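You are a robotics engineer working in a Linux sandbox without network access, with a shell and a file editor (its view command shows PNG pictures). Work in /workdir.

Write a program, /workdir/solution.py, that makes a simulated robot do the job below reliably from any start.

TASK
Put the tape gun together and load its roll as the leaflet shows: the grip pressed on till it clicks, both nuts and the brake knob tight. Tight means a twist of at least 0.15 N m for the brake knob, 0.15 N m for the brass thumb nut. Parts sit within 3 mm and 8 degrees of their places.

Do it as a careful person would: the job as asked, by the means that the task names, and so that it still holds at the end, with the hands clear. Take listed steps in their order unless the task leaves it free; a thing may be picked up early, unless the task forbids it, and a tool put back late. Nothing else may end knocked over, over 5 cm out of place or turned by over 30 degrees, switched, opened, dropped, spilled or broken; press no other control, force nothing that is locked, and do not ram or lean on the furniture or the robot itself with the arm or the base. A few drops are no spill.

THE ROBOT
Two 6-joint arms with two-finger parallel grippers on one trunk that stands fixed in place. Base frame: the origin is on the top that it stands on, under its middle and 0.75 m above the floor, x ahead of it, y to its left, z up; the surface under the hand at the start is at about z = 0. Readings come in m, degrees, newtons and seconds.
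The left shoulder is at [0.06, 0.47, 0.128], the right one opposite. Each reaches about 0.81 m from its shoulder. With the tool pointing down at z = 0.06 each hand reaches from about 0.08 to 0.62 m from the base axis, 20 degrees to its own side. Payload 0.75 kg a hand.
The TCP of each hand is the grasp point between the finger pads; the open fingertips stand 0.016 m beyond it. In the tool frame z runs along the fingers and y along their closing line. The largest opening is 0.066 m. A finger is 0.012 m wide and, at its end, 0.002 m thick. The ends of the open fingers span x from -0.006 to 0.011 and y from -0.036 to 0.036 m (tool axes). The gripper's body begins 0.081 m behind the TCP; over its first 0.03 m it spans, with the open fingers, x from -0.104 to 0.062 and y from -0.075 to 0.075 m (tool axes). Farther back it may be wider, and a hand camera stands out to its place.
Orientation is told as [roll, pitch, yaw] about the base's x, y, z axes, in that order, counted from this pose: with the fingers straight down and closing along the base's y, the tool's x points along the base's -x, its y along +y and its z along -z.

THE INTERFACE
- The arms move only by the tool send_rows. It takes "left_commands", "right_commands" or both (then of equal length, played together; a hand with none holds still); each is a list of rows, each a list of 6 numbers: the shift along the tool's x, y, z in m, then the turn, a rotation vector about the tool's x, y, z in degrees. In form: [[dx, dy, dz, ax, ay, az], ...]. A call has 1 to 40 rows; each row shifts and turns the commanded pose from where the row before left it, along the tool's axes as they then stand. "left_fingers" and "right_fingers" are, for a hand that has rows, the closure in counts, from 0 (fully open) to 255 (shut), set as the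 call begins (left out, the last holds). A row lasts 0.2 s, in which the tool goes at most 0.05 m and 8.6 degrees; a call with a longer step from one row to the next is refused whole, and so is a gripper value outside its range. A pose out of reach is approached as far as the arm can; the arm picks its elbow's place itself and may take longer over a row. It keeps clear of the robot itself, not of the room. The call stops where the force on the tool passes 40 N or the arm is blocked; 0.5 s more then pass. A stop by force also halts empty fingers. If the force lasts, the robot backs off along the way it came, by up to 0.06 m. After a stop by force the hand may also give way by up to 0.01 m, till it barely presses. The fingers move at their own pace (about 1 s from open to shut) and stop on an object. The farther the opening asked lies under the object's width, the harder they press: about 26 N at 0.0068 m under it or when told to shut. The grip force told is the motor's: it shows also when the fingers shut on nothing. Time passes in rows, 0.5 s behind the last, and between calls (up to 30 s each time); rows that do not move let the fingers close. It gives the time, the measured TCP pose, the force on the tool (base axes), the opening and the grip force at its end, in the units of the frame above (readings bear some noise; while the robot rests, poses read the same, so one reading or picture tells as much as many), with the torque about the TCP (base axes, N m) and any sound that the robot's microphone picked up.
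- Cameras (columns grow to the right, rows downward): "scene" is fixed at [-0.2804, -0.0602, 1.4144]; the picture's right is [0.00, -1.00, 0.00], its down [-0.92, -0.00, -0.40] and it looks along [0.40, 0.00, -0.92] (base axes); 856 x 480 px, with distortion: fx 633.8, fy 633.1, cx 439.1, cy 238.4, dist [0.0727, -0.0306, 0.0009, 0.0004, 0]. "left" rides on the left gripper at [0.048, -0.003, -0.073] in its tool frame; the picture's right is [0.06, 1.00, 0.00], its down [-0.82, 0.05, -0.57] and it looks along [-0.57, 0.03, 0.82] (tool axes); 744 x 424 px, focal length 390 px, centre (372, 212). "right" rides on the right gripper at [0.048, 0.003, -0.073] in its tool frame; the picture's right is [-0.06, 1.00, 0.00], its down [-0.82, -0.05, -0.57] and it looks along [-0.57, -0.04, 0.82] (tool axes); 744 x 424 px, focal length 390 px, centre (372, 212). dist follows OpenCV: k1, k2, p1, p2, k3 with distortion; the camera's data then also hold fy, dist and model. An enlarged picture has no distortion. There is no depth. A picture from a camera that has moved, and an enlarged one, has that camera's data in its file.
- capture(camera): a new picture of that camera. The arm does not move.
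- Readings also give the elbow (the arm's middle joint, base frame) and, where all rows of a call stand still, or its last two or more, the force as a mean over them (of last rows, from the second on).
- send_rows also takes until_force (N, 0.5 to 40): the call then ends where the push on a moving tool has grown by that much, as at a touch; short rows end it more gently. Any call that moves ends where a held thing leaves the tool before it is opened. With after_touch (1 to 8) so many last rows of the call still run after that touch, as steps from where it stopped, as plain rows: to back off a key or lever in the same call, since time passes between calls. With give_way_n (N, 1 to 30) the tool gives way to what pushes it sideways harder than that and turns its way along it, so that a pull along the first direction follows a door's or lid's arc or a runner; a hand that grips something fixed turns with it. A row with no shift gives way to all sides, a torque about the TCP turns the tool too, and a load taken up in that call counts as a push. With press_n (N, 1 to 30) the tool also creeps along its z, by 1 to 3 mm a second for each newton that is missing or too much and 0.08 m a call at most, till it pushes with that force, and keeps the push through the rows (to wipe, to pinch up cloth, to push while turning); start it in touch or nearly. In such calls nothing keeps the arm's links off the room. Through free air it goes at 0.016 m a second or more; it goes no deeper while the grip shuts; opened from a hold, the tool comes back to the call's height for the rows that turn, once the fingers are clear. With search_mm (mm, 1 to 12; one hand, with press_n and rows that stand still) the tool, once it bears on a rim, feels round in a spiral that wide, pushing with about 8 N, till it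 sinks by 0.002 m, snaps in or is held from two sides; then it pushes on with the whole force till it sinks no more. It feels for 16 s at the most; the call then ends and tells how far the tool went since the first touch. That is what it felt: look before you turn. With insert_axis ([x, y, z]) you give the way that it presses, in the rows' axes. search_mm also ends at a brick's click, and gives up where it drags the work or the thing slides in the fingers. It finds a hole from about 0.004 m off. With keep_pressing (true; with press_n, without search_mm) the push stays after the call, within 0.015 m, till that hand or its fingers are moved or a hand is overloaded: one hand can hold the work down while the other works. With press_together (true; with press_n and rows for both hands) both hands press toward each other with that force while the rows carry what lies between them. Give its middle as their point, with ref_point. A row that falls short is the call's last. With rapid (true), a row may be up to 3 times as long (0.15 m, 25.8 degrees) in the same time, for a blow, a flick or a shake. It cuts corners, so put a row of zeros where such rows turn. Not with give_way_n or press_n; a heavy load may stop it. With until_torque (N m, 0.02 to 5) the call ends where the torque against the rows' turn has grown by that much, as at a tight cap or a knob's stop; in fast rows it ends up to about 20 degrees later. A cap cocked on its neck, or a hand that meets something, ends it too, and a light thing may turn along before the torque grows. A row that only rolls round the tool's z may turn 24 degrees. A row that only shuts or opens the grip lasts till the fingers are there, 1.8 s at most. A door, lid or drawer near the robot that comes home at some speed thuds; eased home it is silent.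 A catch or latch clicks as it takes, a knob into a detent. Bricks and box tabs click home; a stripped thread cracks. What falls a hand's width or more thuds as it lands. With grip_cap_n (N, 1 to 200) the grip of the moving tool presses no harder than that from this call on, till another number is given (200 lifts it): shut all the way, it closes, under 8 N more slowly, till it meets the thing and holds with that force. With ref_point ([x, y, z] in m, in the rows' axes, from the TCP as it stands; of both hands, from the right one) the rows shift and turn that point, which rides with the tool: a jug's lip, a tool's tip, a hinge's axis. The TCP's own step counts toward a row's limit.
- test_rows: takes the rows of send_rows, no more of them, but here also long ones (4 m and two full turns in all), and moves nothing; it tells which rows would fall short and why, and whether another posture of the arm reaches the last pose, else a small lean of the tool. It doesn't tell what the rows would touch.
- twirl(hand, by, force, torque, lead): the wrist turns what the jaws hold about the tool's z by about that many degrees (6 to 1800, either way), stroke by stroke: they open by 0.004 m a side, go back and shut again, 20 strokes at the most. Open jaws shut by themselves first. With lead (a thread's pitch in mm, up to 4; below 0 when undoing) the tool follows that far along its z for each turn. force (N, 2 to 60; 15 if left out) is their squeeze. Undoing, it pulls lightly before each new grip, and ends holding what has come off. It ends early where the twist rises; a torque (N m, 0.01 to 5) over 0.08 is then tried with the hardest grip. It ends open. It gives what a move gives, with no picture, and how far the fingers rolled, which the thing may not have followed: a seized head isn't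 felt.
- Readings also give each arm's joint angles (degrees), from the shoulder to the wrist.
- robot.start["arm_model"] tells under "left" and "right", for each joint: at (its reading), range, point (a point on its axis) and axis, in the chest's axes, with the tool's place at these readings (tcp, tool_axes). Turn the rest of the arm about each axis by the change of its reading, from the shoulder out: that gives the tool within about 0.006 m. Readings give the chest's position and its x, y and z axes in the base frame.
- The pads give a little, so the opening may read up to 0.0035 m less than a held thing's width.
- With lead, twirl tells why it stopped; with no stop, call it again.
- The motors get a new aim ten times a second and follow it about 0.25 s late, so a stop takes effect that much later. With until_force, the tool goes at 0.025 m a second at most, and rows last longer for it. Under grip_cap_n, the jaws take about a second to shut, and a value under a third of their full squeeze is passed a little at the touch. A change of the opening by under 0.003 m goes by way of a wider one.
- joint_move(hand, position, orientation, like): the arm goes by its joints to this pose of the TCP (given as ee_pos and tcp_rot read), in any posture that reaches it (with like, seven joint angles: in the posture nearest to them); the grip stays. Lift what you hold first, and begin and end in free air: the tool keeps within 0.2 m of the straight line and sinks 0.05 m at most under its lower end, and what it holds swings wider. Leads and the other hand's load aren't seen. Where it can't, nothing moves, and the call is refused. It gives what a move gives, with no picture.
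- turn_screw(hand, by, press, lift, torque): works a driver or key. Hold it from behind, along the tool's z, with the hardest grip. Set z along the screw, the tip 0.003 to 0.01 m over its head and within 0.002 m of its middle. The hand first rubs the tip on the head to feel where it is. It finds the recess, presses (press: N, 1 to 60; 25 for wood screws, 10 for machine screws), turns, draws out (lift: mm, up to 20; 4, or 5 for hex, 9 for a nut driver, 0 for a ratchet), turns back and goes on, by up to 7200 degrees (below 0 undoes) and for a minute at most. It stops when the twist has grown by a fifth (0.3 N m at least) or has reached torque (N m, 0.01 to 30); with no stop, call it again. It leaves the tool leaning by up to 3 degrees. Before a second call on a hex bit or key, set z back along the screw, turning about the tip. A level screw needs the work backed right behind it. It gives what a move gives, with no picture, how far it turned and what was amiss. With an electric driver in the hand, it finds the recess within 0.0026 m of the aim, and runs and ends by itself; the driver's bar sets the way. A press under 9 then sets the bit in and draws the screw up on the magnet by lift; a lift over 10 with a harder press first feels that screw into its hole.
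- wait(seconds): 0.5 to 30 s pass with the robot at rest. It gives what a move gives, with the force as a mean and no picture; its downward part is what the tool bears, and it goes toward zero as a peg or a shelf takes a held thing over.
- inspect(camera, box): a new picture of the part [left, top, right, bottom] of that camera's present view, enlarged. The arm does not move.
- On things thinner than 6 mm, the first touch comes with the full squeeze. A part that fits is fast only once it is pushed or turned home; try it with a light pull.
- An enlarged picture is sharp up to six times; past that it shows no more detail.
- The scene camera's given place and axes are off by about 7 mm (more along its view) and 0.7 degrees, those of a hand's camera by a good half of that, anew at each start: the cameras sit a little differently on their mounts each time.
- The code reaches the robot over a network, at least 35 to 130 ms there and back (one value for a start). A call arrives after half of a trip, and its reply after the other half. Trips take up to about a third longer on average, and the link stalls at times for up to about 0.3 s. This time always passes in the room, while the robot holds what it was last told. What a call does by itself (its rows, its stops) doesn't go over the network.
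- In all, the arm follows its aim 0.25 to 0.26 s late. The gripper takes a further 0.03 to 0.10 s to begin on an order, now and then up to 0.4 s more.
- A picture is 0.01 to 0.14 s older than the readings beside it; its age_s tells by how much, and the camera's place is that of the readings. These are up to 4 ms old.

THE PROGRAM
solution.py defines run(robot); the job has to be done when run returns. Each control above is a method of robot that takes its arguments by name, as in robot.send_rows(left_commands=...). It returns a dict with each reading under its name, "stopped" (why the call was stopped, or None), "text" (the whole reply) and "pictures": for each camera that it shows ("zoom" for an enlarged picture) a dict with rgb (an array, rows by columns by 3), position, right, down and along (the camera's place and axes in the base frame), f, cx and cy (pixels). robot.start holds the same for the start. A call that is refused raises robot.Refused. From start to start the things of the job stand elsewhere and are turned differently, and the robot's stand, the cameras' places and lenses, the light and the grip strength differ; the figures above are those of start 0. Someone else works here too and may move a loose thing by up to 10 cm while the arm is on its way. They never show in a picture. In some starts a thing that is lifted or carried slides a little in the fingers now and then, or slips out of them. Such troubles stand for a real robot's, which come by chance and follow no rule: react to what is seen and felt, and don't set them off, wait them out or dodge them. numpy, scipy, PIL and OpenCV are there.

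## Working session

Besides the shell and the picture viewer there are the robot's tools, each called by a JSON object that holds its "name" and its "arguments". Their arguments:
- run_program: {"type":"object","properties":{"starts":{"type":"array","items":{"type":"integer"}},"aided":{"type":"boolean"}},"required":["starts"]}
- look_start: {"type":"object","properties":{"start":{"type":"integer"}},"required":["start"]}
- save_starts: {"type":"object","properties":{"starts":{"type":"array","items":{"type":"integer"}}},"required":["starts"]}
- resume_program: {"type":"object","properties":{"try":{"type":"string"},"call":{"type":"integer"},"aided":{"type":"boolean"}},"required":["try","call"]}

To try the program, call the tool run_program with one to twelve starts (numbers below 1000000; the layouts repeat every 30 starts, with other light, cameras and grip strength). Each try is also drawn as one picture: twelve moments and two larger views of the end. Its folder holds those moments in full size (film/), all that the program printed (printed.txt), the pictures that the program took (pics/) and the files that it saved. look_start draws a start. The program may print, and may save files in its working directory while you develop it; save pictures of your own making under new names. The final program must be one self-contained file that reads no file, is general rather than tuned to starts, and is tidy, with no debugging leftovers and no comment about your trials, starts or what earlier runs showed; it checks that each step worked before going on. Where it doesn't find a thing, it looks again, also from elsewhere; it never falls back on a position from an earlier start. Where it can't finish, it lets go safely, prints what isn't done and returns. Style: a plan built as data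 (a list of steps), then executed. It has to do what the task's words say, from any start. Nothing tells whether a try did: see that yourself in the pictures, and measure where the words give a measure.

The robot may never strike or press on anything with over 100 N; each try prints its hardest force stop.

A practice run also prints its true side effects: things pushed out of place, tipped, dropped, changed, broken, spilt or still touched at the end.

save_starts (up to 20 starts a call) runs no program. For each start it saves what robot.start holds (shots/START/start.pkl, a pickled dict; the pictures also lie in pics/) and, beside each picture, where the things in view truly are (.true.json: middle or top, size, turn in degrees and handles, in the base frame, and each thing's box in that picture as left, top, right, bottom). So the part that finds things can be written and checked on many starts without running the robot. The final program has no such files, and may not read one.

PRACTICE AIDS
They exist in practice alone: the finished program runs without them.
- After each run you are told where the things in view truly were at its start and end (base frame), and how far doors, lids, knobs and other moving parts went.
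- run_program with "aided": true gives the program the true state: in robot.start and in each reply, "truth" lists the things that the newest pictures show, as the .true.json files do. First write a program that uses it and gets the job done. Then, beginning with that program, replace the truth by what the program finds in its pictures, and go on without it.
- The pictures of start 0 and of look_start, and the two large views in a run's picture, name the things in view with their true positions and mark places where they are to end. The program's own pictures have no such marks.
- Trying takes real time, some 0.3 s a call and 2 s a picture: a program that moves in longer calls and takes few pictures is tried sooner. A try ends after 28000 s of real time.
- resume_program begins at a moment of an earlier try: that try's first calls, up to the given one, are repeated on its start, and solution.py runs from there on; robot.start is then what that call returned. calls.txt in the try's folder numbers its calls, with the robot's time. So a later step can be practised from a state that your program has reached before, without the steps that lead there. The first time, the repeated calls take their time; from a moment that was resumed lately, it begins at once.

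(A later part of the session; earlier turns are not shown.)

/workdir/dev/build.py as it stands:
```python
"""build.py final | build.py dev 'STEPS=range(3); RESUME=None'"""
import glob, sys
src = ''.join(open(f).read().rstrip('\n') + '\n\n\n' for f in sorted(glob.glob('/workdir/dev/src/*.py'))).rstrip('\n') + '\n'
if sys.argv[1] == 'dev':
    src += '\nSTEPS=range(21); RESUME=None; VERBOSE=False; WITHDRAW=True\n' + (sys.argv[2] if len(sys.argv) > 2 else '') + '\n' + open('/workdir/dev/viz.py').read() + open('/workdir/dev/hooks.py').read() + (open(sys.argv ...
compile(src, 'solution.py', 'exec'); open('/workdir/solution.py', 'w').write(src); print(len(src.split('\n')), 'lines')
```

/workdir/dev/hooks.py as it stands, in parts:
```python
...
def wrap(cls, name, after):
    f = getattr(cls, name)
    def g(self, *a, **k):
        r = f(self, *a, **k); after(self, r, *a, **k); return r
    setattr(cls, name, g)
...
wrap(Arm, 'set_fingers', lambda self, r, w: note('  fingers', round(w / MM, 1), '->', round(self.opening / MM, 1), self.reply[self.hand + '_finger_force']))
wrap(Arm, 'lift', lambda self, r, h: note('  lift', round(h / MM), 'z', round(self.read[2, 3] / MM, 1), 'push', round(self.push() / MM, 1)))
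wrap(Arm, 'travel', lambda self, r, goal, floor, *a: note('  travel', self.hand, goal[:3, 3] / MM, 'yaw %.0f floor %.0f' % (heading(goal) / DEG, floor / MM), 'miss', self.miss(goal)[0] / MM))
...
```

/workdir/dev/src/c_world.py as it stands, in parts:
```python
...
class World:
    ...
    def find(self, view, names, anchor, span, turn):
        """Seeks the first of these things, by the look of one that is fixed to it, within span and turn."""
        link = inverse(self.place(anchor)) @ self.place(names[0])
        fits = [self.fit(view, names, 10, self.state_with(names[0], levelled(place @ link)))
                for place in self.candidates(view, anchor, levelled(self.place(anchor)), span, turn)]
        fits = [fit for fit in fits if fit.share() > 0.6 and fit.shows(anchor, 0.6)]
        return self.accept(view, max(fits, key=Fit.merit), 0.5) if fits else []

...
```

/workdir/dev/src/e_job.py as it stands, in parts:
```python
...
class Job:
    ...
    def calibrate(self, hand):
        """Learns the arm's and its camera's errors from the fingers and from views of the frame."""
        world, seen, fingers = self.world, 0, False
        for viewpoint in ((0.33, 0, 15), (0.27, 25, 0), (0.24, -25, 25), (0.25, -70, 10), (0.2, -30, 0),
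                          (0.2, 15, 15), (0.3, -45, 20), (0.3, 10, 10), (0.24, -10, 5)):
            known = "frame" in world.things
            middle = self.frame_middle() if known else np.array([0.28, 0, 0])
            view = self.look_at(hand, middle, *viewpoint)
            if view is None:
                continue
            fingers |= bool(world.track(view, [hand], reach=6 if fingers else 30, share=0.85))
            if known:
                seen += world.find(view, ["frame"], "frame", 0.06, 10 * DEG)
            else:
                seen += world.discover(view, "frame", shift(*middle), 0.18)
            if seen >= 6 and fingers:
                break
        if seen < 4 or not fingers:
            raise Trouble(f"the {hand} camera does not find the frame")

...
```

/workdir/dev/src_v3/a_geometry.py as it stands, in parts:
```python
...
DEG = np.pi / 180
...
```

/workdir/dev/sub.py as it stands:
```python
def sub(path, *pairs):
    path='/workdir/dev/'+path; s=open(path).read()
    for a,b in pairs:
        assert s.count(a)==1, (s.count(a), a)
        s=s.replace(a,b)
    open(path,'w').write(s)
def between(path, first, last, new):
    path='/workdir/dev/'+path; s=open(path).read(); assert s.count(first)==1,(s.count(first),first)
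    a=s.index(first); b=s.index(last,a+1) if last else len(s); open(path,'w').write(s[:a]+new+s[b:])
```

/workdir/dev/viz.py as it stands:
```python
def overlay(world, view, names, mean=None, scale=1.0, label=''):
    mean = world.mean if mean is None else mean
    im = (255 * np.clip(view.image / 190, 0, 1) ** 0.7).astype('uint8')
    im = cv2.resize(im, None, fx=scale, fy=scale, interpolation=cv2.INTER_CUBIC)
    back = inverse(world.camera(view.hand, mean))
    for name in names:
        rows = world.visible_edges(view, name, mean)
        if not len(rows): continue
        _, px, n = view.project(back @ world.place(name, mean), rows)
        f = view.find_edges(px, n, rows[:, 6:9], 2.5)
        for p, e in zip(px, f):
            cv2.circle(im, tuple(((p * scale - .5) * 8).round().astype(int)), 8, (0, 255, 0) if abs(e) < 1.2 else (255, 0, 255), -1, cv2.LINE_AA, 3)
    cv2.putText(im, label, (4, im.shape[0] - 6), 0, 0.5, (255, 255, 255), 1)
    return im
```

```bash
cd /workdir; python3 - <<'E'
exec(open('dev/sub.py').read())
sub('src/e_job.py', ('seen += world.find(view, ["frame"], "frame", 0.06, 10 * DEG)', 'seen += bool(world.find(view, ["frame"], "frame", 0.06, 10 * DEG))'))
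sub('hooks.py', ("wrap(Arm, 'lift', lambda self, r, h:", "wrap(Arm, 'lift', lambda self, r, h, *a, **k:"))
E
sed -n 290,322p dev/src/e_job.py; python3 dev/build.py dev 'STEPS=range(6)'; nproc; free -g
```

```text
        """The cheapest of these poses for a part held so: its cost and its index."""
        opening = (PARTS[name].hold.width + 10) * MM
        costs = [self.awkwardness(hand, end @ grasp, name, opening, rise) for end in ends]
        return min(costs), int(np.argmin(costs))

    def best_grip(self, name, ends, rise, hands=HANDS):
        """The cheapest way to take the part to one of these poses: cost, hand, the part's turn and the grasp."""
        starts = [self.world.place(name) @ about_z(turn) for turn in symmetries(name)]
        options = []
        for hand in hands:
            for grasp in PARTS[name].hold.tool(), PARTS[name].hold.tool(np.pi):
                cost, start = self.best_end(hand, name, grasp, starts, 0.04)
                options.append((cost + self.best_end(hand, name, grasp, ends, rise)[0],
                                hand, symmetries(name)[start], grasp))
        return min(options, key=lambda option: option[0])

    def spare_places(self, name):
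        """Free poses on the table, by the frame, that both hands reach; for a large part, where it came from."""
        others = np.vstack([self.outline(other)[:, :2] for other in self.world.things if other != name])

        def room(spot):
            reached = all(within_reach(hand, shift(*spot, 0.1) @ DOWN) for hand in HANDS)
            return reached * min(np.linalg.norm(others - spot, axis=1).min(), 0.07) - 0.1 * abs(spot[1])

        spot = max(((x, y) for x in np.arange(0.17, 0.4, 0.01) for y in np.arange(-0.07, 0.075, 0.01)), key=room)
        place = upright((*spot, 0), heading(self.world.place("frame")))
        if room(spot) < SHAPES[kind_of(name)].radius + 5 * MM:
            place = self.origin.get(name, place)
        return [place @ about_z(turn) for turn in symmetries(name)]

    # ---- handling

    def pick(self, name, hand, turn, grasp):
1750 lines
2
               total        used        free      shared  buff/cache   available
Mem:               3           0           3           0           0           3
Swap:              0           0           0
```

{"name": "run_program", "arguments": {"starts": [42], "aided": true}}

```text
start 42: the program ran to its end; ended at 264 s after 159 calls; force stops 0; side effects: none; picture: runs/024_start42/film.png
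truly, at the start (base frame, m): tape gun frame middle [0.252, -0.004, 0.048], turned -78.0 degrees; green brake washer middle [0.328, 0.201, 0.018], turned -95.0 degrees; orange roll hub middle [0.205, 0.222, 0.035], turned -95.0 degrees; brown tape roll middle [0.327, 0.326, 0.032], turned -95.0 degrees; white retaining disc middle [0.211, 0.352, 0.013], turned -95.0 degrees; brake spring middle [0.2, -0.34, 0.014], turned -90.0 degrees; black press roller middle [0.373, -0.19, 0.034], turned -90.0 degrees; white guide roller middle [0.373, -0.245, 0.034], turned -90.0 degrees; yellow tape wiper middle [0.365, -0.334, 0.034], turned -90.0 degrees; blue side bar middle [0.299, -0.21, 0.019], turned -90.0 degrees; brake knob middle [0.198, -0.287, 0.016], turned -90.0 degrees; brass thumb nut middle [0.2, -0.18, 0.015], turned -90.0 degrees; brass thumb nut middle [0.2, -0.23, 0.015], turned -90.0 degrees; red grip shell middle [0.259, -0.317, 0.016], turned -90.0 degrees; roller board middle [0.285, -0.265, 0.011], turned -90.0 degrees; gashed adapter box lid middle [0.586, 0.049, 0.048], turned to -0.0 degrees (shut 0.0, open 170.0)
truly, at the end (base frame, m): tape gun frame middle [0.252, -0.005, 0.048], turned -78.0 degrees; green brake washer middle [0.328, 0.201, 0.018], turned -95.0 degrees; orange roll hub middle [0.205, 0.222, 0.035], turned -95.0 degrees; brown tape roll middle [0.327, 0.326, 0.032], turned -95.0 degrees; white retaining disc middle [0.211, 0.352, 0.013], turned -95.0 degrees; brake spring middle [0.198, -0.34, 0.014], turned -90.0 degrees; black press roller middle [0.372, -0.191, 0.034], turned -90.0 degrees; white guide roller middle [0.234, -0.007, 0.03], turned -8.0 degrees; yellow tape wiper middle [0.363, -0.335, 0.034], turned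 -90.0 degrees; blue side bar middle [0.298, -0.211, 0.019], turned -90.0 degrees; brake knob middle [0.196, -0.287, 0.016], turned -90.0 degrees; brass thumb nut middle [0.199, -0.18, 0.015], turned -90.0 degrees; brass thumb nut middle [0.199, -0.23, 0.015], turned -90.0 degrees; red grip shell middle [0.322, -0.05, 0.024], turned -78.0 degrees; reel board middle [0.27, 0.281, 0.012], turned -95.0 degrees; roller board middle [0.283, -0.266, 0.011], turned -90.0 degrees
truly, parts that move: gashed adapter box lid turns from 0 (shut) to 170 (open) degrees: -0 at the start, -0 to -0 on the way, -0 at the end
152 done, t 254
```

```bash
cd /workdir; python3 dev/build.py dev
```

```text
1750 lines
```

{"name": "run_program", "arguments": {"starts": [42,43,44,45,46,47,48,49,50,51,52,53], "aided": true}}

```text
start 42: the program ran to its end; ended at 916 s after 593 calls; force stops 0; side effects: none; picture: runs/025_start42/film.png
truly, at the start (base frame, m): tape gun frame middle [0.252, -0.004, 0.048], turned -78.0 degrees; green brake washer middle [0.328, 0.201, 0.018], turned -95.0 degrees; orange roll hub middle [0.205, 0.222, 0.035], turned -95.0 degrees; brown tape roll middle [0.327, 0.326, 0.032], turned -95.0 degrees; white retaining disc middle [0.211, 0.352, 0.013], turned -95.0 degrees; brake spring middle [0.2, -0.34, 0.014], turned -90.0 degrees; black press roller middle [0.373, -0.19, 0.034], turned -90.0 degrees; white guide roller middle [0.373, -0.245, 0.034], turned -90.0 degrees; yellow tape wiper middle [0.365, -0.334, 0.034], turned -90.0 degrees; blue side bar middle [0.299, -0.21, 0.019], turned -90.0 degrees; brake knob middle [0.198, -0.287, 0.016], turned -90.0 degrees; brass thumb nut middle [0.2, -0.18, 0.015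], turned -90.0 degrees; brass thumb nut middle [0.2, -0.23, 0.015], turned -90.0 degrees; red grip shell middle [0.259, -0.317, 0.016], turned -90.0 degrees; roller board middle [0.285, -0.265, 0.011], turned -90.0 degrees; gashed adapter box lid middle [0.586, 0.049, 0.048], turned to -0.0 degrees (shut 0.0, open 170.0)
truly, at the end (base frame, m): tape gun frame middle [0.255, 0.002, 0.048], turned -80.0 degrees; green brake washer middle [0.328, 0.201, 0.018], turned -95.0 degrees; orange roll hub middle [0.205, 0.222, 0.035], turned -95.0 degrees; brown tape roll middle [0.327, 0.326, 0.032], turned -95.0 degrees; white retaining disc middle [0.211, 0.352, 0.013], turned -95.0 degrees; brake spring middle [0.194, -0.342, 0.014], turned -90.0 degrees; black press roller middle [0.194, 0.029, 0.03], turned -5.0 degrees; white guide roller middle [0.237, 0.001, 0.03], turned -12.0 degrees; yellow tape wiper middle [0.181, 0.084, 0.03], turned -80.0 degrees; blue side bar middle [0.203, 0.036, 0.06], turned -80.0 degrees; brake knob middle [0.193, -0.289, 0.016], turned -90.0 degrees; brass thumb nut middle [0.196, -0.182, 0.015], turned -91.0 degrees; brass thumb nut middle [0.237, 0.001, 0.069], turned -100.0 degrees; red grip shell middle [0.322, -0.046, 0.024], turned -80.0 degrees; reel board middle [0.27, 0.281, 0.012], turned -95.0 degrees; roller board middle [0.28, -0.268, 0.011], turned -90.0 degrees
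truly, parts that move: gashed adapter box lid turns from 0 (shut) to 170 (open) degrees: -0 at the start, -0 to -0 on the way, -0 at the end
335 start the first nut: the first nut has slipped in the fingers
507 start the second nut: the second nut was missed by the fingers
523 start the second nut: the second nut was missed by the fingers
539 start the second nut: the second nut was missed by the fingers
555 start the second nut: the second nut was missed by the fingers
571 start the second nut: the second nut was missed by the fingers
587 start the second nut: the second nut was missed by the fingers
587 GAVE UP at 11 start the second nut

start 43: the program ran to its end; ended at 868 s after 571 calls; force stops 0; side effects: none; picture: runs/025_start43/film.png
truly, at the start (base frame, m): tape gun frame middle [0.287, -0.013, 0.048], turned -90.0 degrees; green brake washer middle [0.349, 0.194, 0.018], turned -92.0 degrees; orange roll hub middle [0.224, 0.208, 0.035], turned -92.0 degrees; brown tape roll middle [0.34, 0.319, 0.032], turned -92.0 degrees; white retaining disc middle [0.222, 0.338, 0.013], turned -92.0 degrees; brake spring middle [0.189, -0.332, 0.014], turned -88.0 degrees; black press roller middle [0.355, -0.175, 0.034], turned -88.0 degrees; white guide roller middle [0.358, -0.23, 0.034], turned -88.0 degrees; yellow tape wiper middle [0.353, -0.32, 0.034], turned -88.0 degrees; blue side bar middle [0.282, -0.198, 0.019], turned -88.0 degrees; brake knob middle [0.184, -0.279, 0.016], turned -88.0 degrees; brass thumb nut middle [0.182, -0.172, 0.015], turned -88.0 degrees; brass thumb nut middle [0.184, -0.222, 0.015], turned -88.0 degrees; red grip shell middle [0.247, -0.307, 0.016], turned -88.0 degrees; roller board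 middle [0.27, -0.254, 0.011], turned -88.0 degrees; gashed adapter box lid middle [0.586, 0.049, 0.048], turned to -0.0 degrees (shut 0.0, open 170.0)
truly, at the end (base frame, m): tape gun frame middle [0.285, -0.02, 0.048], turned -103.0 degrees; green brake washer middle [0.349, 0.194, 0.018], turned -92.0 degrees; orange roll hub middle [0.224, 0.208, 0.035], turned -92.0 degrees; brown tape roll middle [0.34, 0.319, 0.032], turned -92.0 degrees; white retaining disc middle [0.222, 0.338, 0.013], turned -92.0 degrees; brake spring middle [0.185, -0.334, 0.014], turned -89.0 degrees; black press roller middle [0.24, 0.029, 0.03], turned -118.0 degrees; white guide roller middle [0.268, -0.014, 0.03], turned -119.0 degrees; yellow tape wiper middle [0.248, 0.084, 0.03], turned -103.0 degrees; blue side bar middle [0.25, 0.031, 0.06], turned -103.0 degrees; brake knob middle [0.182, -0.281, 0.016], turned -88.0 degrees; brass thumb nut middle [0.181, -0.174, 0.015], turned -89.0 degrees; brass thumb nut middle [0.268, -0.014, 0.069], turned -121.0 degrees; red grip shell middle [0.33, -0.09, 0.024], turned -103.0 degrees; reel board middle [0.286, 0.271, 0.012], turned -92.0 degrees; roller board middle [0.269, -0.257, 0.011], turned -88.0 degrees
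truly, parts that move: gashed adapter box lid turns from 0 (shut) to 170 (open) degrees: -0 at the start, -0 to -0 on the way, -0 at the end
266 put the wiper on: the left arm was stopped: stopped in row 2 (left hand): the held thing left the tool; the commanded pose is now the measured one
485 start the second nut: the second nut was missed by the fingers
501 start the second nut: the second nut was missed by the fingers
517 start the second nut: the second nut was missed by the fingers
533 start the second nut: the second nut was missed by the fingers
549 start the second nut: the second nut was missed by the fingers
565 start the second nut: the second nut was missed by the fingers
565 GAVE UP at 11 start the second nut

start 44: the program ran to its end; ended at 970 s after 584 calls; force stops 0; side effects: none; picture: runs/025_start44/film.png
truly, at the start (base frame, m): tape gun frame middle [0.289, -0.012, 0.048], turned -86.0 degrees; green brake washer middle [0.336, 0.185, 0.018], turned -106.0 degrees; orange roll hub middle [0.219, 0.229, 0.035], turned -106.0 degrees; brown tape roll middle [0.358, 0.308, 0.032], turned -106.0 degrees; white retaining disc middle [0.249, 0.355, 0.013], turned -106.0 degrees; brake spring middle [0.193, -0.332, 0.014], turned -90.0 degrees; black press roller middle [0.365, -0.182, 0.034], turned -90.0 degrees; white guide roller middle [0.365, -0.237, 0.034], turned -90.0 degrees; yellow tape wiper middle [0.358, -0.326, 0.034], turned -90.0 degrees; blue side bar middle [0.291, -0.202, 0.019], turned -90.0 degrees; brake knob middle [0.19, -0.279, 0.016], turned -90.0 degrees; brass thumb nut middle [0.192, -0.172, 0.015], turned -90.0 degrees; brass thumb nut middle [0.192, -0.222, 0.015], turned -90.0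 degrees; red grip shell middle [0.251, -0.309, 0.016], turned -90.0 degrees; roller board middle [0.277, -0.257, 0.011], turned -90.0 degrees; tape gun leaflet middle [0.553, -0.359, 0.133], turned -89.0 degrees
truly, at the end (base frame, m): tape gun frame middle [0.287, -0.015, 0.048], turned -108.0 degrees; green brake washer middle [0.336, 0.185, 0.018], turned -106.0 degrees; orange roll hub middle [0.219, 0.229, 0.035], turned -106.0 degrees; brown tape roll middle [0.358, 0.308, 0.032], turned -106.0 degrees; white retaining disc middle [0.249, 0.355, 0.013], turned -106.0 degrees; brake spring middle [0.185, -0.335, 0.014], turned -91.0 degrees; black press roller middle [0.246, 0.037, 0.03], turned -34.0 degrees; white guide roller middle [0.271, -0.008, 0.03], turned -46.0 degrees; yellow tape wiper middle [0.26, 0.091, 0.03], turned -108.0 degrees; blue side bar middle [0.256, 0.039, 0.06], turned -108.0 degrees; brake knob middle [0.184, -0.282, 0.016], turned -91.0 degrees; brass thumb nut middle [0.187, -0.175, 0.015], turned -91.0 degrees; brass thumb nut middle [0.271, -0.008, 0.069], turned -130.0 degrees; red grip shell middle [0.325, -0.089, 0.024], turned -108.0 degrees; reel board middle [0.295, 0.275, 0.012], turned -106.0 degrees; roller board middle [0.271, -0.261, 0.011], turned -91.0 degrees
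truly, parts that move: gashed adapter box lid turns from 0 (shut) to 170 (open) degrees: -0 at the start, -0 to -0 on the way, -0 at the end
510 tighten the first nut: the first nut does not show on the frame
534 tighten the first nut: the fingers do not meet the grip
545 tighten the first nut: the fingers do not meet the grip
556 tighten the first nut: the fingers do not meet the grip
567 tighten the first nut: the fingers do not meet the grip
578 tighten the first nut: the fingers do not meet the grip
578 GAVE UP at 10 tighten the first nut

start 45: the program ran to its end; ended at 979 s after 610 calls; force stops 0; side effects: none; picture: runs/025_start45/film.png
truly, at the start (base frame, m): tape gun frame middle [0.29, -0.023, 0.048], turned -90.0 degrees; green brake washer middle [0.363, 0.205, 0.018], turned -100.0 degrees; orange roll hub middle [0.242, 0.237, 0.035], turned -100.0 degrees; brown tape roll middle [0.372, 0.331, 0.032], turned -100.0 degrees; white retaining disc middle [0.259, 0.366, 0.013], turned -100.0 degrees; brake spring middle [0.181, -0.337, 0.014], turned -93.0 degrees; black press roller middle [0.362, -0.197, 0.034], turned -93.0 degrees; white guide roller middle [0.359, -0.251, 0.034], turned -93.0 degrees; yellow tape wiper middle [0.346, -0.34, 0.034], turned -93.0 degrees; blue side bar middle [0.287, -0.213, 0.019], turned -93.0 degrees; brake knob middle [0.182, -0.284, 0.016], turned -93.0 degrees; brass thumb nut middle [0.189, -0.177, 0.015], turned -93.0 degrees; brass thumb nut middle [0.187, -0.227, 0.015], turned -93.0 degrees; red grip shell middle [0.241, -0.317, 0.016], turned -93.0 degrees; roller board middle [0.27, -0.267, 0.011], turned -93.0 degrees; reel board middle [0.312, 0.291, 0.012],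 turned -100.0 degrees
truly, at the end (base frame, m): tape gun frame middle [0.289, -0.016, 0.048], turned -92.0 degrees; green brake washer middle [0.363, 0.205, 0.018], turned -100.0 degrees; orange roll hub middle [0.242, 0.237, 0.035], turned -100.0 degrees; brown tape roll middle [0.372, 0.331, 0.032], turned -100.0 degrees; white retaining disc middle [0.259, 0.366, 0.013], turned -100.0 degrees; brake spring middle [0.176, -0.338, 0.014], turned -94.0 degrees; black press roller middle [0.235, 0.023, 0.03], turned -21.0 degrees; white guide roller middle [0.271, -0.014, 0.03], turned -40.0 degrees; yellow tape wiper middle [0.234, 0.078, 0.03], turned -92.0 degrees; blue side bar middle [0.245, 0.028, 0.06], turned -92.0 degrees; brake knob middle [0.178, -0.285, 0.016], turned -94.0 degrees; brass thumb nut middle [0.271, -0.014, 0.069], turned -117.0 degrees; brass thumb nut middle [0.219, 0.069, 0.075], turned 73.0 degrees; red grip shell middle [0.346, -0.077, 0.024], turned -93.0 degrees; roller board middle [0.266, -0.268, 0.011], turned -94.0 degrees; reel board middle [0.312, 0.291, 0.012], turned -100.0 degrees
truly, parts that move: gashed adapter box lid turns from 0 (shut) to 170 (open) degrees: -0 at the start, -0 to -0 on the way, -0 at the end
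549 tighten the second nut: the fingers do not meet the grip
560 tighten the second nut: the fingers do not meet the grip
571 tighten the second nut: the fingers do not meet the grip
582 tighten the second nut: the fingers do not meet the grip
593 tighten the second nut: the fingers do not meet the grip
604 tighten the second nut: the fingers do not meet the grip
604 GAVE UP at 12 tighten the second nut

start 46: the program ran to its end; ended at 954 s after 608 calls; force stops 0; side effects: none; picture: runs/025_start46/film.png
truly, at the start (base frame, m): tape gun frame middle [0.241, 0.003, 0.048], turned -87.0 degrees; green brake washer middle [0.345, 0.191, 0.018], turned -99.0 degrees; orange roll hub middle [0.223, 0.221, 0.035], turned -99.0 degrees; brown tape roll middle [0.352, 0.317, 0.032], turned -99.0 degrees; white retaining disc middle [0.237, 0.35, 0.013], turned -99.0 degrees; brake spring middle [0.182, -0.338, 0.014], turned -91.0 degrees; black press roller middle [0.357, -0.19, 0.034], turned -91.0 degrees; white guide roller middle [0.356, -0.245, 0.034], turned -91.0 degrees; yellow tape wiper middle [0.347, -0.334, 0.034], turned -91.0 degrees; blue side bar middle [0.282, -0.209, 0.019], turned -91.0 degrees; brake knob middle [0.18, -0.284, 0.016], turned -91.0 degrees; brass thumb nut middle [0.184, -0.178, 0.015], turned -91.0 degrees; red grip shell middle [0.241, -0.315, 0.016], turned -91.0 degrees; reel board middle [0.292, 0.275, 0.012], turned -99.0 degrees; roller board middle [0.268, -0.263, 0.011], turned -91.0 degrees; flat adapter box lid middle [0.587, 0.166, 0.048], turned to -0.0 degrees (shut 0.0, open 170.0)
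truly, at the end (base frame, m): tape gun frame middle [0.243, -0.003, 0.048], turned -100.0 degrees; green brake washer middle [0.345, 0.191, 0.018], turned -99.0 degrees; orange roll hub middle [0.223, 0.221, 0.035], turned -99.0 degrees; brown tape roll middle [0.352, 0.317, 0.032], turned -99.0 degrees; white retaining disc middle [0.237, 0.35, 0.013], turned -99.0 degrees; brake spring middle [0.178, -0.339, 0.014], turned -91.0 degrees; black press roller middle [0.195, 0.043, 0.03], turned -124.0 degrees; white guide roller middle [0.226, 0.003, 0.03], turned -127.0 degrees; yellow tape wiper middle [0.202, 0.098, 0.03], turned -100.0 degrees; blue side bar middle [0.206, 0.046, 0.06], turned -100.0 degrees; brake knob middle [0.177, -0.286, 0.016], turned -91.0 degrees; brass thumb nut middle [0.181, -0.179, 0.015], turned -91.0 degrees; brass thumb nut middle [0.226, 0.002, 0.069], turned -121.0 degrees; red grip shell middle [0.291, -0.071, 0.024], turned -101.0 degrees; roller board middle [0.265, -0.266, 0.011], turned -91.0 degrees; reel board middle [0.292, 0.275, 0.012], turned -99.0 degrees
truly, parts that move: flat adapter box lid turns from 0 (shut) to 170 (open) degrees: -0 at the start, -0 to -0 on the way, -0 at the end; free end of the full spare tape roll turns from -10 (shut) to 178 (open) degrees: 0 at the start, 0 to 0 on the way, 0 at the end; gashed adapter box lid turns from 0 (shut) to 170 (open) degrees: -0 at the start, -0 to -0 on the way, -0 at the end
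522 start the second nut: the second nut was missed by the fingers
538 start the second nut: the second nut was missed by the fingers
554 start the second nut: the second nut was missed by the fingers
570 start the second nut: the second nut was missed by the fingers
586 start the second nut: the second nut was missed by the fingers
602 start the second nut: the second nut was missed by the fingers
602 GAVE UP at 11 start the second nut

start 47: the program ran to its end; ended at 866 s after 577 calls; force stops 0; side effects: none; picture: runs/025_start47/film.png
truly, at the start (base frame, m): tape gun frame middle [0.248, 0.004, 0.048], turned -86.0 degrees; green brake washer middle [0.329, 0.203, 0.018], turned -94.0 degrees; orange roll hub middle [0.205, 0.222, 0.035], turned -94.0 degrees; brown tape roll middle [0.325, 0.329, 0.032], turned -94.0 degrees; white retaining disc middle [0.209, 0.352, 0.013], turned -94.0 degrees; brake spring middle [0.194, -0.333, 0.014], turned -92.0 degrees; black press roller middle [0.372, -0.19, 0.034], turned -92.0 degrees; white guide roller middle [0.37, -0.245, 0.034], turned -92.0 degrees; yellow tape wiper middle [0.359, -0.334, 0.034], turned -92.0 degrees; blue side bar middle [0.297, -0.207, 0.019], turned -92.0 degrees; brake knob middle [0.194, -0.28, 0.016], turned -92.0 degrees; brass thumb nut middle [0.2, -0.174, 0.015], turned -92.0 degrees; brass thumb nut middle [0.198, -0.224, 0.015], turned -92.0 degrees; red grip shell middle [0.254, -0.313, 0.016], turned -92.0 degrees; roller board middle [0.281, -0.262, 0.011], turned -92.0 degrees; gashed adapter box lid middle [0.586, 0.049, 0.048], turned to -0.0 degrees (shut 0.0, open 170.0)
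truly, at the end (base frame, m): tape gun frame middle [0.249, 0.011, 0.048], turned -89.0 degrees; green brake washer middle [0.329, 0.203, 0.018], turned -94.0 degrees; orange roll hub middle [0.205, 0.222, 0.035], turned -94.0 degrees; brown tape roll middle [0.325, 0.329, 0.032], turned -94.0 degrees; white retaining disc middle [0.209, 0.352, 0.013], turned -94.0 degrees; brake spring middle [0.189, -0.335, 0.014], turned -93.0 degrees; black press roller middle [0.192, 0.046, 0.03], turned -16.0 degrees; yellow tape wiper middle [0.188, 0.101, 0.03], turned -89.0 degrees; blue side bar middle [0.202, 0.052, 0.06], turned -88.0 degrees; brake knob middle [0.189, -0.282, 0.016], turned -93.0 degrees; brass thumb nut middle [0.196, -0.175, 0.015], turned -93.0 degrees; brass thumb nut middle [0.231, 0.012, 0.069], turned -109.0 degrees; red grip shell middle [0.309, -0.046, 0.024], turned -89.0 degrees; reel board middle [0.27, 0.282, 0.012], turned -94.0 degrees; roller board middle [0.277, -0.264, 0.011], turned -93.0 degrees; packing tape roll middle [0.376, 0.511, 0.024], turned -81.0 degrees
truly, parts that move: gashed adapter box lid turns from 0 (shut) to 170 (open) degrees: -0 at the start, -0 to -0 on the way, -0 at the end; free end of the packing tape roll turns from -10 (shut) to 178 (open) degrees: 0 at the start, 0 to 0 on the way, 0 at the end
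491 start the second nut: the second nut was missed by the fingers
507 start the second nut: the second nut was missed by the fingers
523 start the second nut: the second nut was missed by the fingers
539 start the second nut: the second nut was missed by the fingers
555 start the second nut: the second nut was missed by the fingers
571 start the second nut: the second nut was missed by the fingers
571 GAVE UP at 11 start the second nut

start 48: the program ran to its end; ended at 1197 s after 692 calls; force stops 0; side effects: none; picture: runs/025_start48/film.png
truly, at the start (base frame, m): tape gun frame middle [0.284, -0.008, 0.048], turned -83.0 degrees; green brake washer middle [0.289, 0.196, 0.018], turned -98.0 degrees; orange roll hub middle [0.167, 0.224, 0.035], turned -98.0 degrees; brown tape roll middle [0.294, 0.322, 0.032], turned -98.0 degrees; white retaining disc middle [0.18, 0.353, 0.013], turned -98.0 degrees; black press roller middle [0.354, -0.187, 0.034], turned -87.0 degrees; white guide roller middle [0.357, -0.242, 0.034], turned -87.0 degrees; yellow tape wiper middle [0.353, -0.331, 0.034], turned -87.0 degrees; blue side bar middle [0.281, -0.21, 0.019], turned -87.0 degrees; brake knob middle [0.184, -0.292, 0.016], turned -87.0 degrees; brass thumb nut middle [0.181, -0.185, 0.015], turned -87.0 degrees; brass thumb nut middle [0.183, -0.235, 0.015], turned -87.0 degrees; red grip shell middle [0.246, -0.319, 0.016], turned -87.0 degrees; roller board middle [0.27, -0.266, 0.011], turned -87.0 degrees; gashed adapter box lid middle [0.586, 0.049, 0.048], turned to -0.0 degrees (shut 0.0, open 170.0); flat adapter box lid middle [0.587, 0.166, 0.048], turned to -0.0 degrees (shut 0.0, open 170.0)
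truly, at the end (base frame, m): tape gun frame middle [0.254, -0.008, 0.048], turned 110.0 degrees; green brake washer middle [0.289, 0.196, 0.018], turned -98.0 degrees; orange roll hub middle [0.167, 0.224, 0.035], turned -98.0 degrees; brown tape roll middle [0.294, 0.322, 0.032], turned -98.0 degrees; white retaining disc middle [0.18, 0.353, 0.013], turned -98.0 degrees; brake spring middle [0.187, -0.345, 0.014], turned -87.0 degrees; black press roller middle [0.32, -0.022, 0.03], turned 98.0 degrees; white guide roller middle [0.272, -0.003, 0.03], turned 97.0 degrees; yellow tape wiper middle [0.342, -0.073, 0.03], turned 112.0 degrees; blue side bar middle [0.311, -0.031, 0.06], turned 111.0 degrees; brake knob middle [0.183, -0.292, 0.016], turned -88.0 degrees; brass thumb nut middle [0.18, -0.185, 0.015], turned -88.0 degrees; brass thumb nut middle [0.272, -0.003, 0.069], turned 72.0 degrees; red grip shell middle [0.178, 0.026, 0.024], turned 110.0 degrees; reel board middle [0.236, 0.28, 0.012], turned -98.0 degrees; roller board middle [0.269, -0.266, 0.011], turned -87.0 degrees
truly, parts that move: gashed adapter box lid turns from 0 (shut) to 170 (open) degrees: -0 at the start, -0 to -0 on the way, -0 at the end; flat adapter box lid turns from 0 (shut) to 170 (open) degrees: -0 at the start, -0 to -0 on the way, -0 at the end; free end of the full spare tape roll turns from -10 (shut) to 178 (open) degrees: 0 at the start, 0 to 0 on the way, 0 at the end; small flat box lid turns from 0 (shut) to 170 (open) degrees: -0 at the start, -0 to -0 on the way, -0 at the end
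609 tighten the first nut: the first nut does not show on the frame
625 tighten the first nut: the frame is nowhere to be seen
641 tighten the first nut: the frame is nowhere to be seen
657 tighten the first nut: the frame is nowhere to be seen
673 tighten the first nut: the frame is nowhere to be seen
689 tighten the first nut: the frame is nowhere to be seen
689 GAVE UP at 10 tighten the first nut

start 49: the program ran to its end; ended at 913 s after 592 calls; force stops 0; side effects: none; picture: runs/025_start49/film.png
truly, at the start (base frame, m): tape gun frame middle [0.259, -0.008, 0.048], turned -95.0 degrees; green brake washer middle [0.345, 0.203, 0.018], turned -88.0 degrees; orange roll hub middle [0.22, 0.208, 0.035], turned -88.0 degrees; brown tape roll middle [0.328, 0.327, 0.032], turned -88.0 degrees; white retaining disc middle [0.21, 0.338, 0.013], turned -88.0 degrees; brake spring middle [0.185, -0.328, 0.014], turned -93.0 degrees; black press roller middle [0.366, -0.189, 0.034], turned -93.0 degrees; white guide roller middle [0.363, -0.244, 0.034], turned -93.0 degrees; yellow tape wiper middle [0.35, -0.332, 0.034], turned -93.0 degrees; blue side bar middle [0.291, -0.204, 0.019], turned -93.0 degrees; brake knob middle [0.186, -0.275, 0.016], turned -93.0 degrees; brass thumb nut middle [0.194, -0.168, 0.015], turned -93.0 degrees; brass thumb nut middle [0.191, -0.218, 0.015], turned -93.0 degrees; red grip shell middle [0.245, -0.309, 0.016], turned -93.0 degrees; roller board middle [0.274, -0.258, 0.011], turned -93.0 degrees; tape gun leaflet middle [0.562, -0.261, 0.133], turned -93.0 degrees
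truly, at the end (base frame, m): tape gun frame middle [0.259, -0.005, 0.048], turned -100.0 degrees; green brake washer middle [0.345, 0.203, 0.018], turned -88.0 degrees; orange roll hub middle [0.22, 0.208, 0.035], turned -88.0 degrees; brown tape roll middle [0.328, 0.327, 0.032], turned -88.0 degrees; white retaining disc middle [0.21, 0.338, 0.013], turned -88.0 degrees; brake spring middle [0.178, -0.33, 0.014], turned -94.0 degrees; black press roller middle [0.21, 0.041, 0.03], turned -29.0 degrees; white guide roller middle [0.242, 0.0, 0.03], turned -111.0 degrees; yellow tape wiper middle [0.216, 0.096, 0.03], turned -99.0 degrees; blue side bar middle [0.221, 0.044, 0.06], turned -99.0 degrees; brake knob middle [0.18, -0.277, 0.016], turned -94.0 degrees; brass thumb nut middle [0.191, -0.17, 0.015], turned -94.0 degrees; brass thumb nut middle [0.242, 0.0, 0.069], turned -109.0 degrees; red grip shell middle [0.308, -0.072, 0.024], turned -99.0 degrees; reel board middle [0.278, 0.275, 0.012], turned -88.0 degrees; roller board middle [0.269, -0.262, 0.011], turned -94.0 degrees
506 start the second nut: the second nut was missed by the fingers
522 start the second nut: the second nut was missed by the fingers
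538 start the second nut: the second nut was missed by the fingers
554 start the second nut: the second nut was missed by the fingers
570 start the second nut: the second nut was missed by the fingers
586 start the second nut: the second nut was missed by the fingers
586 GAVE UP at 11 start the second nut

start 50: the program ran to its end; ended at 914 s after 600 calls; force stops 0; side effects: none; picture: runs/025_start50/film.png
truly, at the start (base frame, m): tape gun frame middle [0.265, -0.004, 0.048], turned -96.0 degrees; green brake washer middle [0.361, 0.195, 0.018], turned -101.0 degrees; orange roll hub middle [0.24, 0.228, 0.035], turned -101.0 degrees; brown tape roll middle [0.371, 0.321, 0.032], turned -101.0 degrees; white retaining disc middle [0.258, 0.357, 0.013], turned -101.0 degrees; brake spring middle [0.191, -0.339, 0.014], turned -86.0 degrees; black press roller middle [0.352, -0.177, 0.034], turned -86.0 degrees; white guide roller middle [0.356, -0.232, 0.034], turned -86.0 degrees; yellow tape wiper middle [0.355, -0.321, 0.034], turned -86.0 degrees; blue side bar middle [0.28, -0.202, 0.019], turned -86.0 degrees; brake knob middle [0.185, -0.286, 0.016], turned -86.0 degrees; brass thumb nut middle [0.179, -0.179, 0.015], turned -86.0 degrees; brass thumb nut middle [0.183, -0.229, 0.015], turned -86.0 degrees; red grip shell middle [0.248, -0.312, 0.016], turned -86.0 degrees; roller board middle [0.27, -0.258, 0.011], turned -86.0 degrees; tape gun leaflet middle [0.547, -0.298, 0.133], turned -82.0 degrees
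truly, at the end (base frame, m): tape gun frame middle [0.268, 0.003, 0.048], turned -101.0 degrees; green brake washer middle [0.361, 0.195, 0.018], turned -101.0 degrees; orange roll hub middle [0.24, 0.228, 0.035], turned -101.0 degrees; brown tape roll middle [0.371, 0.321, 0.032], turned -101.0 degrees; white retaining disc middle [0.258, 0.357, 0.013], turned -101.0 degrees; brake spring middle [0.188, -0.34, 0.014], turned -86.0 degrees; black press roller middle [0.22, 0.05, 0.03], turned -112.0 degrees; white guide roller middle [0.251, 0.008, 0.03], turned -96.0 degrees; yellow tape wiper middle [0.227, 0.105, 0.03], turned -100.0 degrees; blue side bar middle [0.23, 0.053, 0.06], turned -101.0 degrees; brake knob middle [0.182, -0.288, 0.016], turned -86.0 degrees; brass thumb nut middle [0.21, 0.097, 0.075], turned 73.0 degrees; brass thumb nut middle [0.251, 0.008, 0.069], turned -104.0 degrees; red grip shell middle [0.315, -0.065, 0.024], turned -101.0 degrees; roller board middle [0.268, -0.26, 0.011], turned -86.0 degrees; reel board middle [0.311, 0.281, 0.012], turned -101.0 degrees
truly, parts that move: gashed adapter box lid turns from 0 (shut) to 170 (open) degrees: -0 at the start, -0 to -0 on the way, -0 at the end
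539 tighten the second nut: the fingers do not meet the grip
550 tighten the second nut: the fingers do not meet the grip
561 tighten the second nut: the fingers do not meet the grip
572 tighten the second nut: the fingers do not meet the grip
583 tighten the second nut: the fingers do not meet the grip
594 tighten the second nut: the fingers do not meet the grip
594 GAVE UP at 12 tighten the second nut

start 51: the program ran to its end; ended at 924 s after 625 calls; force stops 0; side effects: none; picture: runs/025_start51/film.png
truly, at the start (base frame, m): tape gun frame middle [0.292, 0.003, 0.048], turned -90.0 degrees; green brake washer middle [0.372, 0.185, 0.018], turned -95.0 degrees; orange roll hub middle [0.249, 0.207, 0.035], turned -95.0 degrees; brown tape roll middle [0.371, 0.311, 0.032], turned -95.0 degrees; white retaining disc middle [0.255, 0.337, 0.013], turned -95.0 degrees; brake spring middle [0.197, -0.338, 0.014], turned -88.0 degrees; black press roller middle [0.363, -0.181, 0.034], turned -88.0 degrees; white guide roller middle [0.366, -0.236, 0.034], turned -88.0 degrees; yellow tape wiper middle [0.361, -0.325, 0.034], turned -88.0 degrees; blue side bar middle [0.29, -0.204, 0.019], turned -88.0 degrees; brake knob middle [0.193, -0.285, 0.016], turned -88.0 degrees; brass thumb nut middle [0.19, -0.178, 0.015], turned -88.0 degrees; brass thumb nut middle [0.192, -0.228, 0.015], turned -88.0 degrees; red grip shell middle [0.255, -0.312, 0.016], turned -88.0 degrees; roller board middle [0.278, -0.259, 0.011], turned -88.0 degrees; tape gun leaflet middle [0.538, -0.259, 0.133], turned -88.0 degrees
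truly, at the end (base frame, m): tape gun frame middle [0.3, 0.006, 0.048], turned -98.0 degrees; green brake washer middle [0.372, 0.185, 0.018], turned -95.0 degrees; orange roll hub middle [0.249, 0.207, 0.035], turned -95.0 degrees; brown tape roll middle [0.371, 0.311, 0.032], turned -95.0 degrees; white retaining disc middle [0.255, 0.337, 0.013], turned -95.0 degrees; brake spring middle [0.191, -0.341, 0.014], turned -88.0 degrees; black press roller middle [0.25, 0.05, 0.03], turned -36.0 degrees; white guide roller middle [0.282, 0.01, 0.03], turned -42.0 degrees; yellow tape wiper middle [0.254, 0.106, 0.03], turned -98.0 degrees; blue side bar middle [0.261, 0.054, 0.06], turned -98.0 degrees; brake knob middle [0.187, -0.288, 0.016], turned -88.0 degrees; brass thumb nut middle [0.185, -0.181, 0.015], turned -88.0 degrees; brass thumb nut middle [0.282, 0.011, 0.069], turned -116.0 degrees; red grip shell middle [0.351, -0.059, 0.024], turned -98.0 degrees; roller board middle [0.273, -0.263, 0.011], turned -88.0 degrees; reel board middle [0.315, 0.266, 0.012], turned -95.0 degrees
truly, parts that move: gashed adapter box lid turns from 0 (shut) to 170 (open) degrees: -0 at the start, -0 to -0 on the way, -0 at the end
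539 start the second nut: the second nut was missed by the fingers
555 start the second nut: the second nut was missed by the fingers
571 start the second nut: the second nut was missed by the fingers
587 start the second nut: the second nut was missed by the fingers
603 start the second nut: the second nut was missed by the fingers
619 start the second nut: the second nut was missed by the fingers
619 GAVE UP at 11 start the second nut

start 52: the program ran to its end; ended at 918 s after 625 calls; force stops 0; side effects: none; picture: runs/025_start52/film.png
truly, at the start (base frame, m): tape gun frame middle [0.286, 0.01, 0.048], turned -84.0 degrees; green brake washer middle [0.357, 0.208, 0.018], turned -85.0 degrees; orange roll hub middle [0.232, 0.207, 0.035], turned -85.0 degrees; brown tape roll middle [0.334, 0.331, 0.032], turned -85.0 degrees; white retaining disc middle [0.215, 0.336, 0.013], turned -85.0 degrees; brake spring middle [0.197, -0.33, 0.014], turned -87.0 degrees; black press roller middle [0.362, -0.171, 0.034], turned -87.0 degrees; white guide roller middle [0.365, -0.226, 0.034], turned -87.0 degrees; yellow tape wiper middle [0.362, -0.316, 0.034], turned -87.0 degrees; blue side bar middle [0.289, -0.195, 0.019], turned -87.0 degrees; brass thumb nut middle [0.189, -0.17, 0.015], turned -87.0 degrees; red grip shell middle [0.255, -0.304, 0.016], turned -87.0 degrees; roller board middle [0.278, -0.251, 0.011], turned -87.0 degrees; tape gun leaflet middle [0.578, -0.321, 0.133], turned -91.0 degrees; reel board middle [0.286, 0.277, 0.012], turned -85.0 degrees; gashed adapter box lid middle [0.586, 0.049, 0.048], turned to -0.0 degrees (shut 0.0, open 170.0)
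truly, at the end (base frame, m): tape gun frame middle [0.284, 0.011, 0.048], turned -82.0 degrees; green brake washer middle [0.357, 0.208, 0.018], turned -85.0 degrees; orange roll hub middle [0.232, 0.207, 0.035], turned -85.0 degrees; brown tape roll middle [0.334, 0.331, 0.032], turned -85.0 degrees; white retaining disc middle [0.215, 0.336, 0.013], turned -85.0 degrees; brake spring middle [0.197, -0.33, 0.014], turned -87.0 degrees; black press roller middle [0.224, 0.04, 0.03], turned -21.0 degrees; white guide roller middle [0.266, 0.01, 0.03], turned -31.0 degrees; yellow tape wiper middle [0.213, 0.094, 0.03], turned -82.0 degrees; blue side bar middle [0.233, 0.046, 0.06], turned -83.0 degrees; brake knob middle [0.192, -0.277, 0.016], turned -87.0 degrees; brass thumb nut middle [0.189, -0.17, 0.015], turned -87.0 degrees; brass thumb nut middle [0.266, 0.01, 0.069], turned -99.0 degrees; red grip shell middle [0.35, -0.039, 0.024], turned -82.0 degrees; reel board middle [0.286, 0.277, 0.012], turned -85.0 degrees; packing tape roll middle [0.303, 0.497, 0.024], turned -81.0 degrees
truly, parts that move: gashed adapter box lid turns from 0 (shut) to 170 (open) degrees: -0 at the start, -0 to -0 on the way, -0 at the end; free end of the full spare tape roll turns from -10 (shut) to 178 (open) degrees: 0 at the start, 0 to 0 on the way, 0 at the end; flat adapter box lid turns from 0 (shut) to 170 (open) degrees: -0 at the start, -0 to -0 on the way, -0 at the end; small flat box lid turns from 0 (shut) to 170 (open) degrees: -0 at the start, -0 to -0 on the way, -0 at the end
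539 start the second nut: the second nut was missed by the fingers
555 start the second nut: the second nut was missed by the fingers
571 start the second nut: the second nut was missed by the fingers
587 start the second nut: the second nut was missed by the fingers
603 start the second nut: the second nut was missed by the fingers
619 start the second nut: the second nut was missed by the fingers
619 GAVE UP at 11 start the second nut

start 53: the program ran to its end; ended at 940 s after 607 calls; force stops 0; side effects: none; picture: runs/025_start53/film.png
truly, at the start (base frame, m): tape gun frame middle [0.282, -0.003, 0.048], turned -90.0 degrees; green brake washer middle [0.344, 0.184, 0.018], turned -96.0 degrees; orange roll hub middle [0.221, 0.207, 0.035], turned -96.0 degrees; brown tape roll middle [0.344, 0.31, 0.032], turned -96.0 degrees; white retaining disc middle [0.228, 0.337, 0.013], turned -96.0 degrees; brake spring middle [0.197, -0.339, 0.014], turned -88.0 degrees; black press roller middle [0.366, -0.184, 0.034], turned -88.0 degrees; white guide roller middle [0.368, -0.239, 0.034], turned -88.0 degrees; yellow tape wiper middle [0.362, -0.328, 0.034], turned -88.0 degrees; blue side bar middle [0.293, -0.206, 0.019], turned -88.0 degrees; brake knob middle [0.194, -0.286, 0.016], turned -88.0 degrees; brass thumb nut middle [0.193, -0.179, 0.015], turned -88.0 degrees; brass thumb nut middle [0.194, -0.229, 0.015], turned -88.0 degrees; red grip shell middle [0.256, -0.314, 0.016], turned -88.0 degrees; roller board middle [0.28, -0.261, 0.011], turned -88.0 degrees; tape gun leaflet middle [0.568, -0.264, 0.133], turned -87.0 degrees
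truly, at the end (base frame, m): tape gun frame middle [0.282, -0.002, 0.048], turned -103.0 degrees; green brake washer middle [0.344, 0.184, 0.018], turned -96.0 degrees; orange roll hub middle [0.221, 0.207, 0.035], turned -96.0 degrees; white retaining disc middle [0.228, 0.337, 0.013], turned -96.0 degrees; brake spring middle [0.191, -0.341, 0.014], turned -89.0 degrees; black press roller middle [0.236, 0.046, 0.03], turned -26.0 degrees; yellow tape wiper middle [0.245, 0.101, 0.03], turned -103.0 degrees; blue side bar middle [0.247, 0.049, 0.06], turned -103.0 degrees; brake knob middle [0.189, -0.288, 0.016], turned -89.0 degrees; brass thumb nut middle [0.189, -0.181, 0.015], turned -89.0 degrees; brass thumb nut middle [0.265, 0.004, 0.069], turned -124.0 degrees; red grip shell middle [0.327, -0.072, 0.024], turned -103.0 degrees; reel board middle [0.287, 0.265, 0.012], turned -96.0 degrees; roller board middle [0.275, -0.264, 0.011], turned -89.0 degrees; packing tape roll middle [0.371, 0.509, 0.024], turned -78.0 degrees; free end of the packing tape roll middle [0.34, 0.563, 0.024], turned to 0.0 degrees (shut -10.0, open 178.0)
truly, parts that move: gashed adapter box lid turns from 0 (shut) to 170 (open) degrees: -0 at the start, -0 to -0 on the way, -0 at the end; free end of the packing tape roll turns from -10 (shut) to 178 (open) degrees: 0 at the start, 0 to 0 on the way, 0 at the end
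340 start the first nut: the right arm was stopped: stopped in row 2 (right hand): the held thing left the tool; the commanded pose is now the measured one
521 start the second nut: the second nut was missed by the fingers
537 start the second nut: the second nut was missed by the fingers
553 start the second nut: the second nut was missed by the fingers
569 start the second nut: the second nut was missed by the fingers
585 start the second nut: the second nut was missed by the fingers
601 start the second nut: the second nut was missed by the fingers
601 GAVE UP at 11 start the second nut
```

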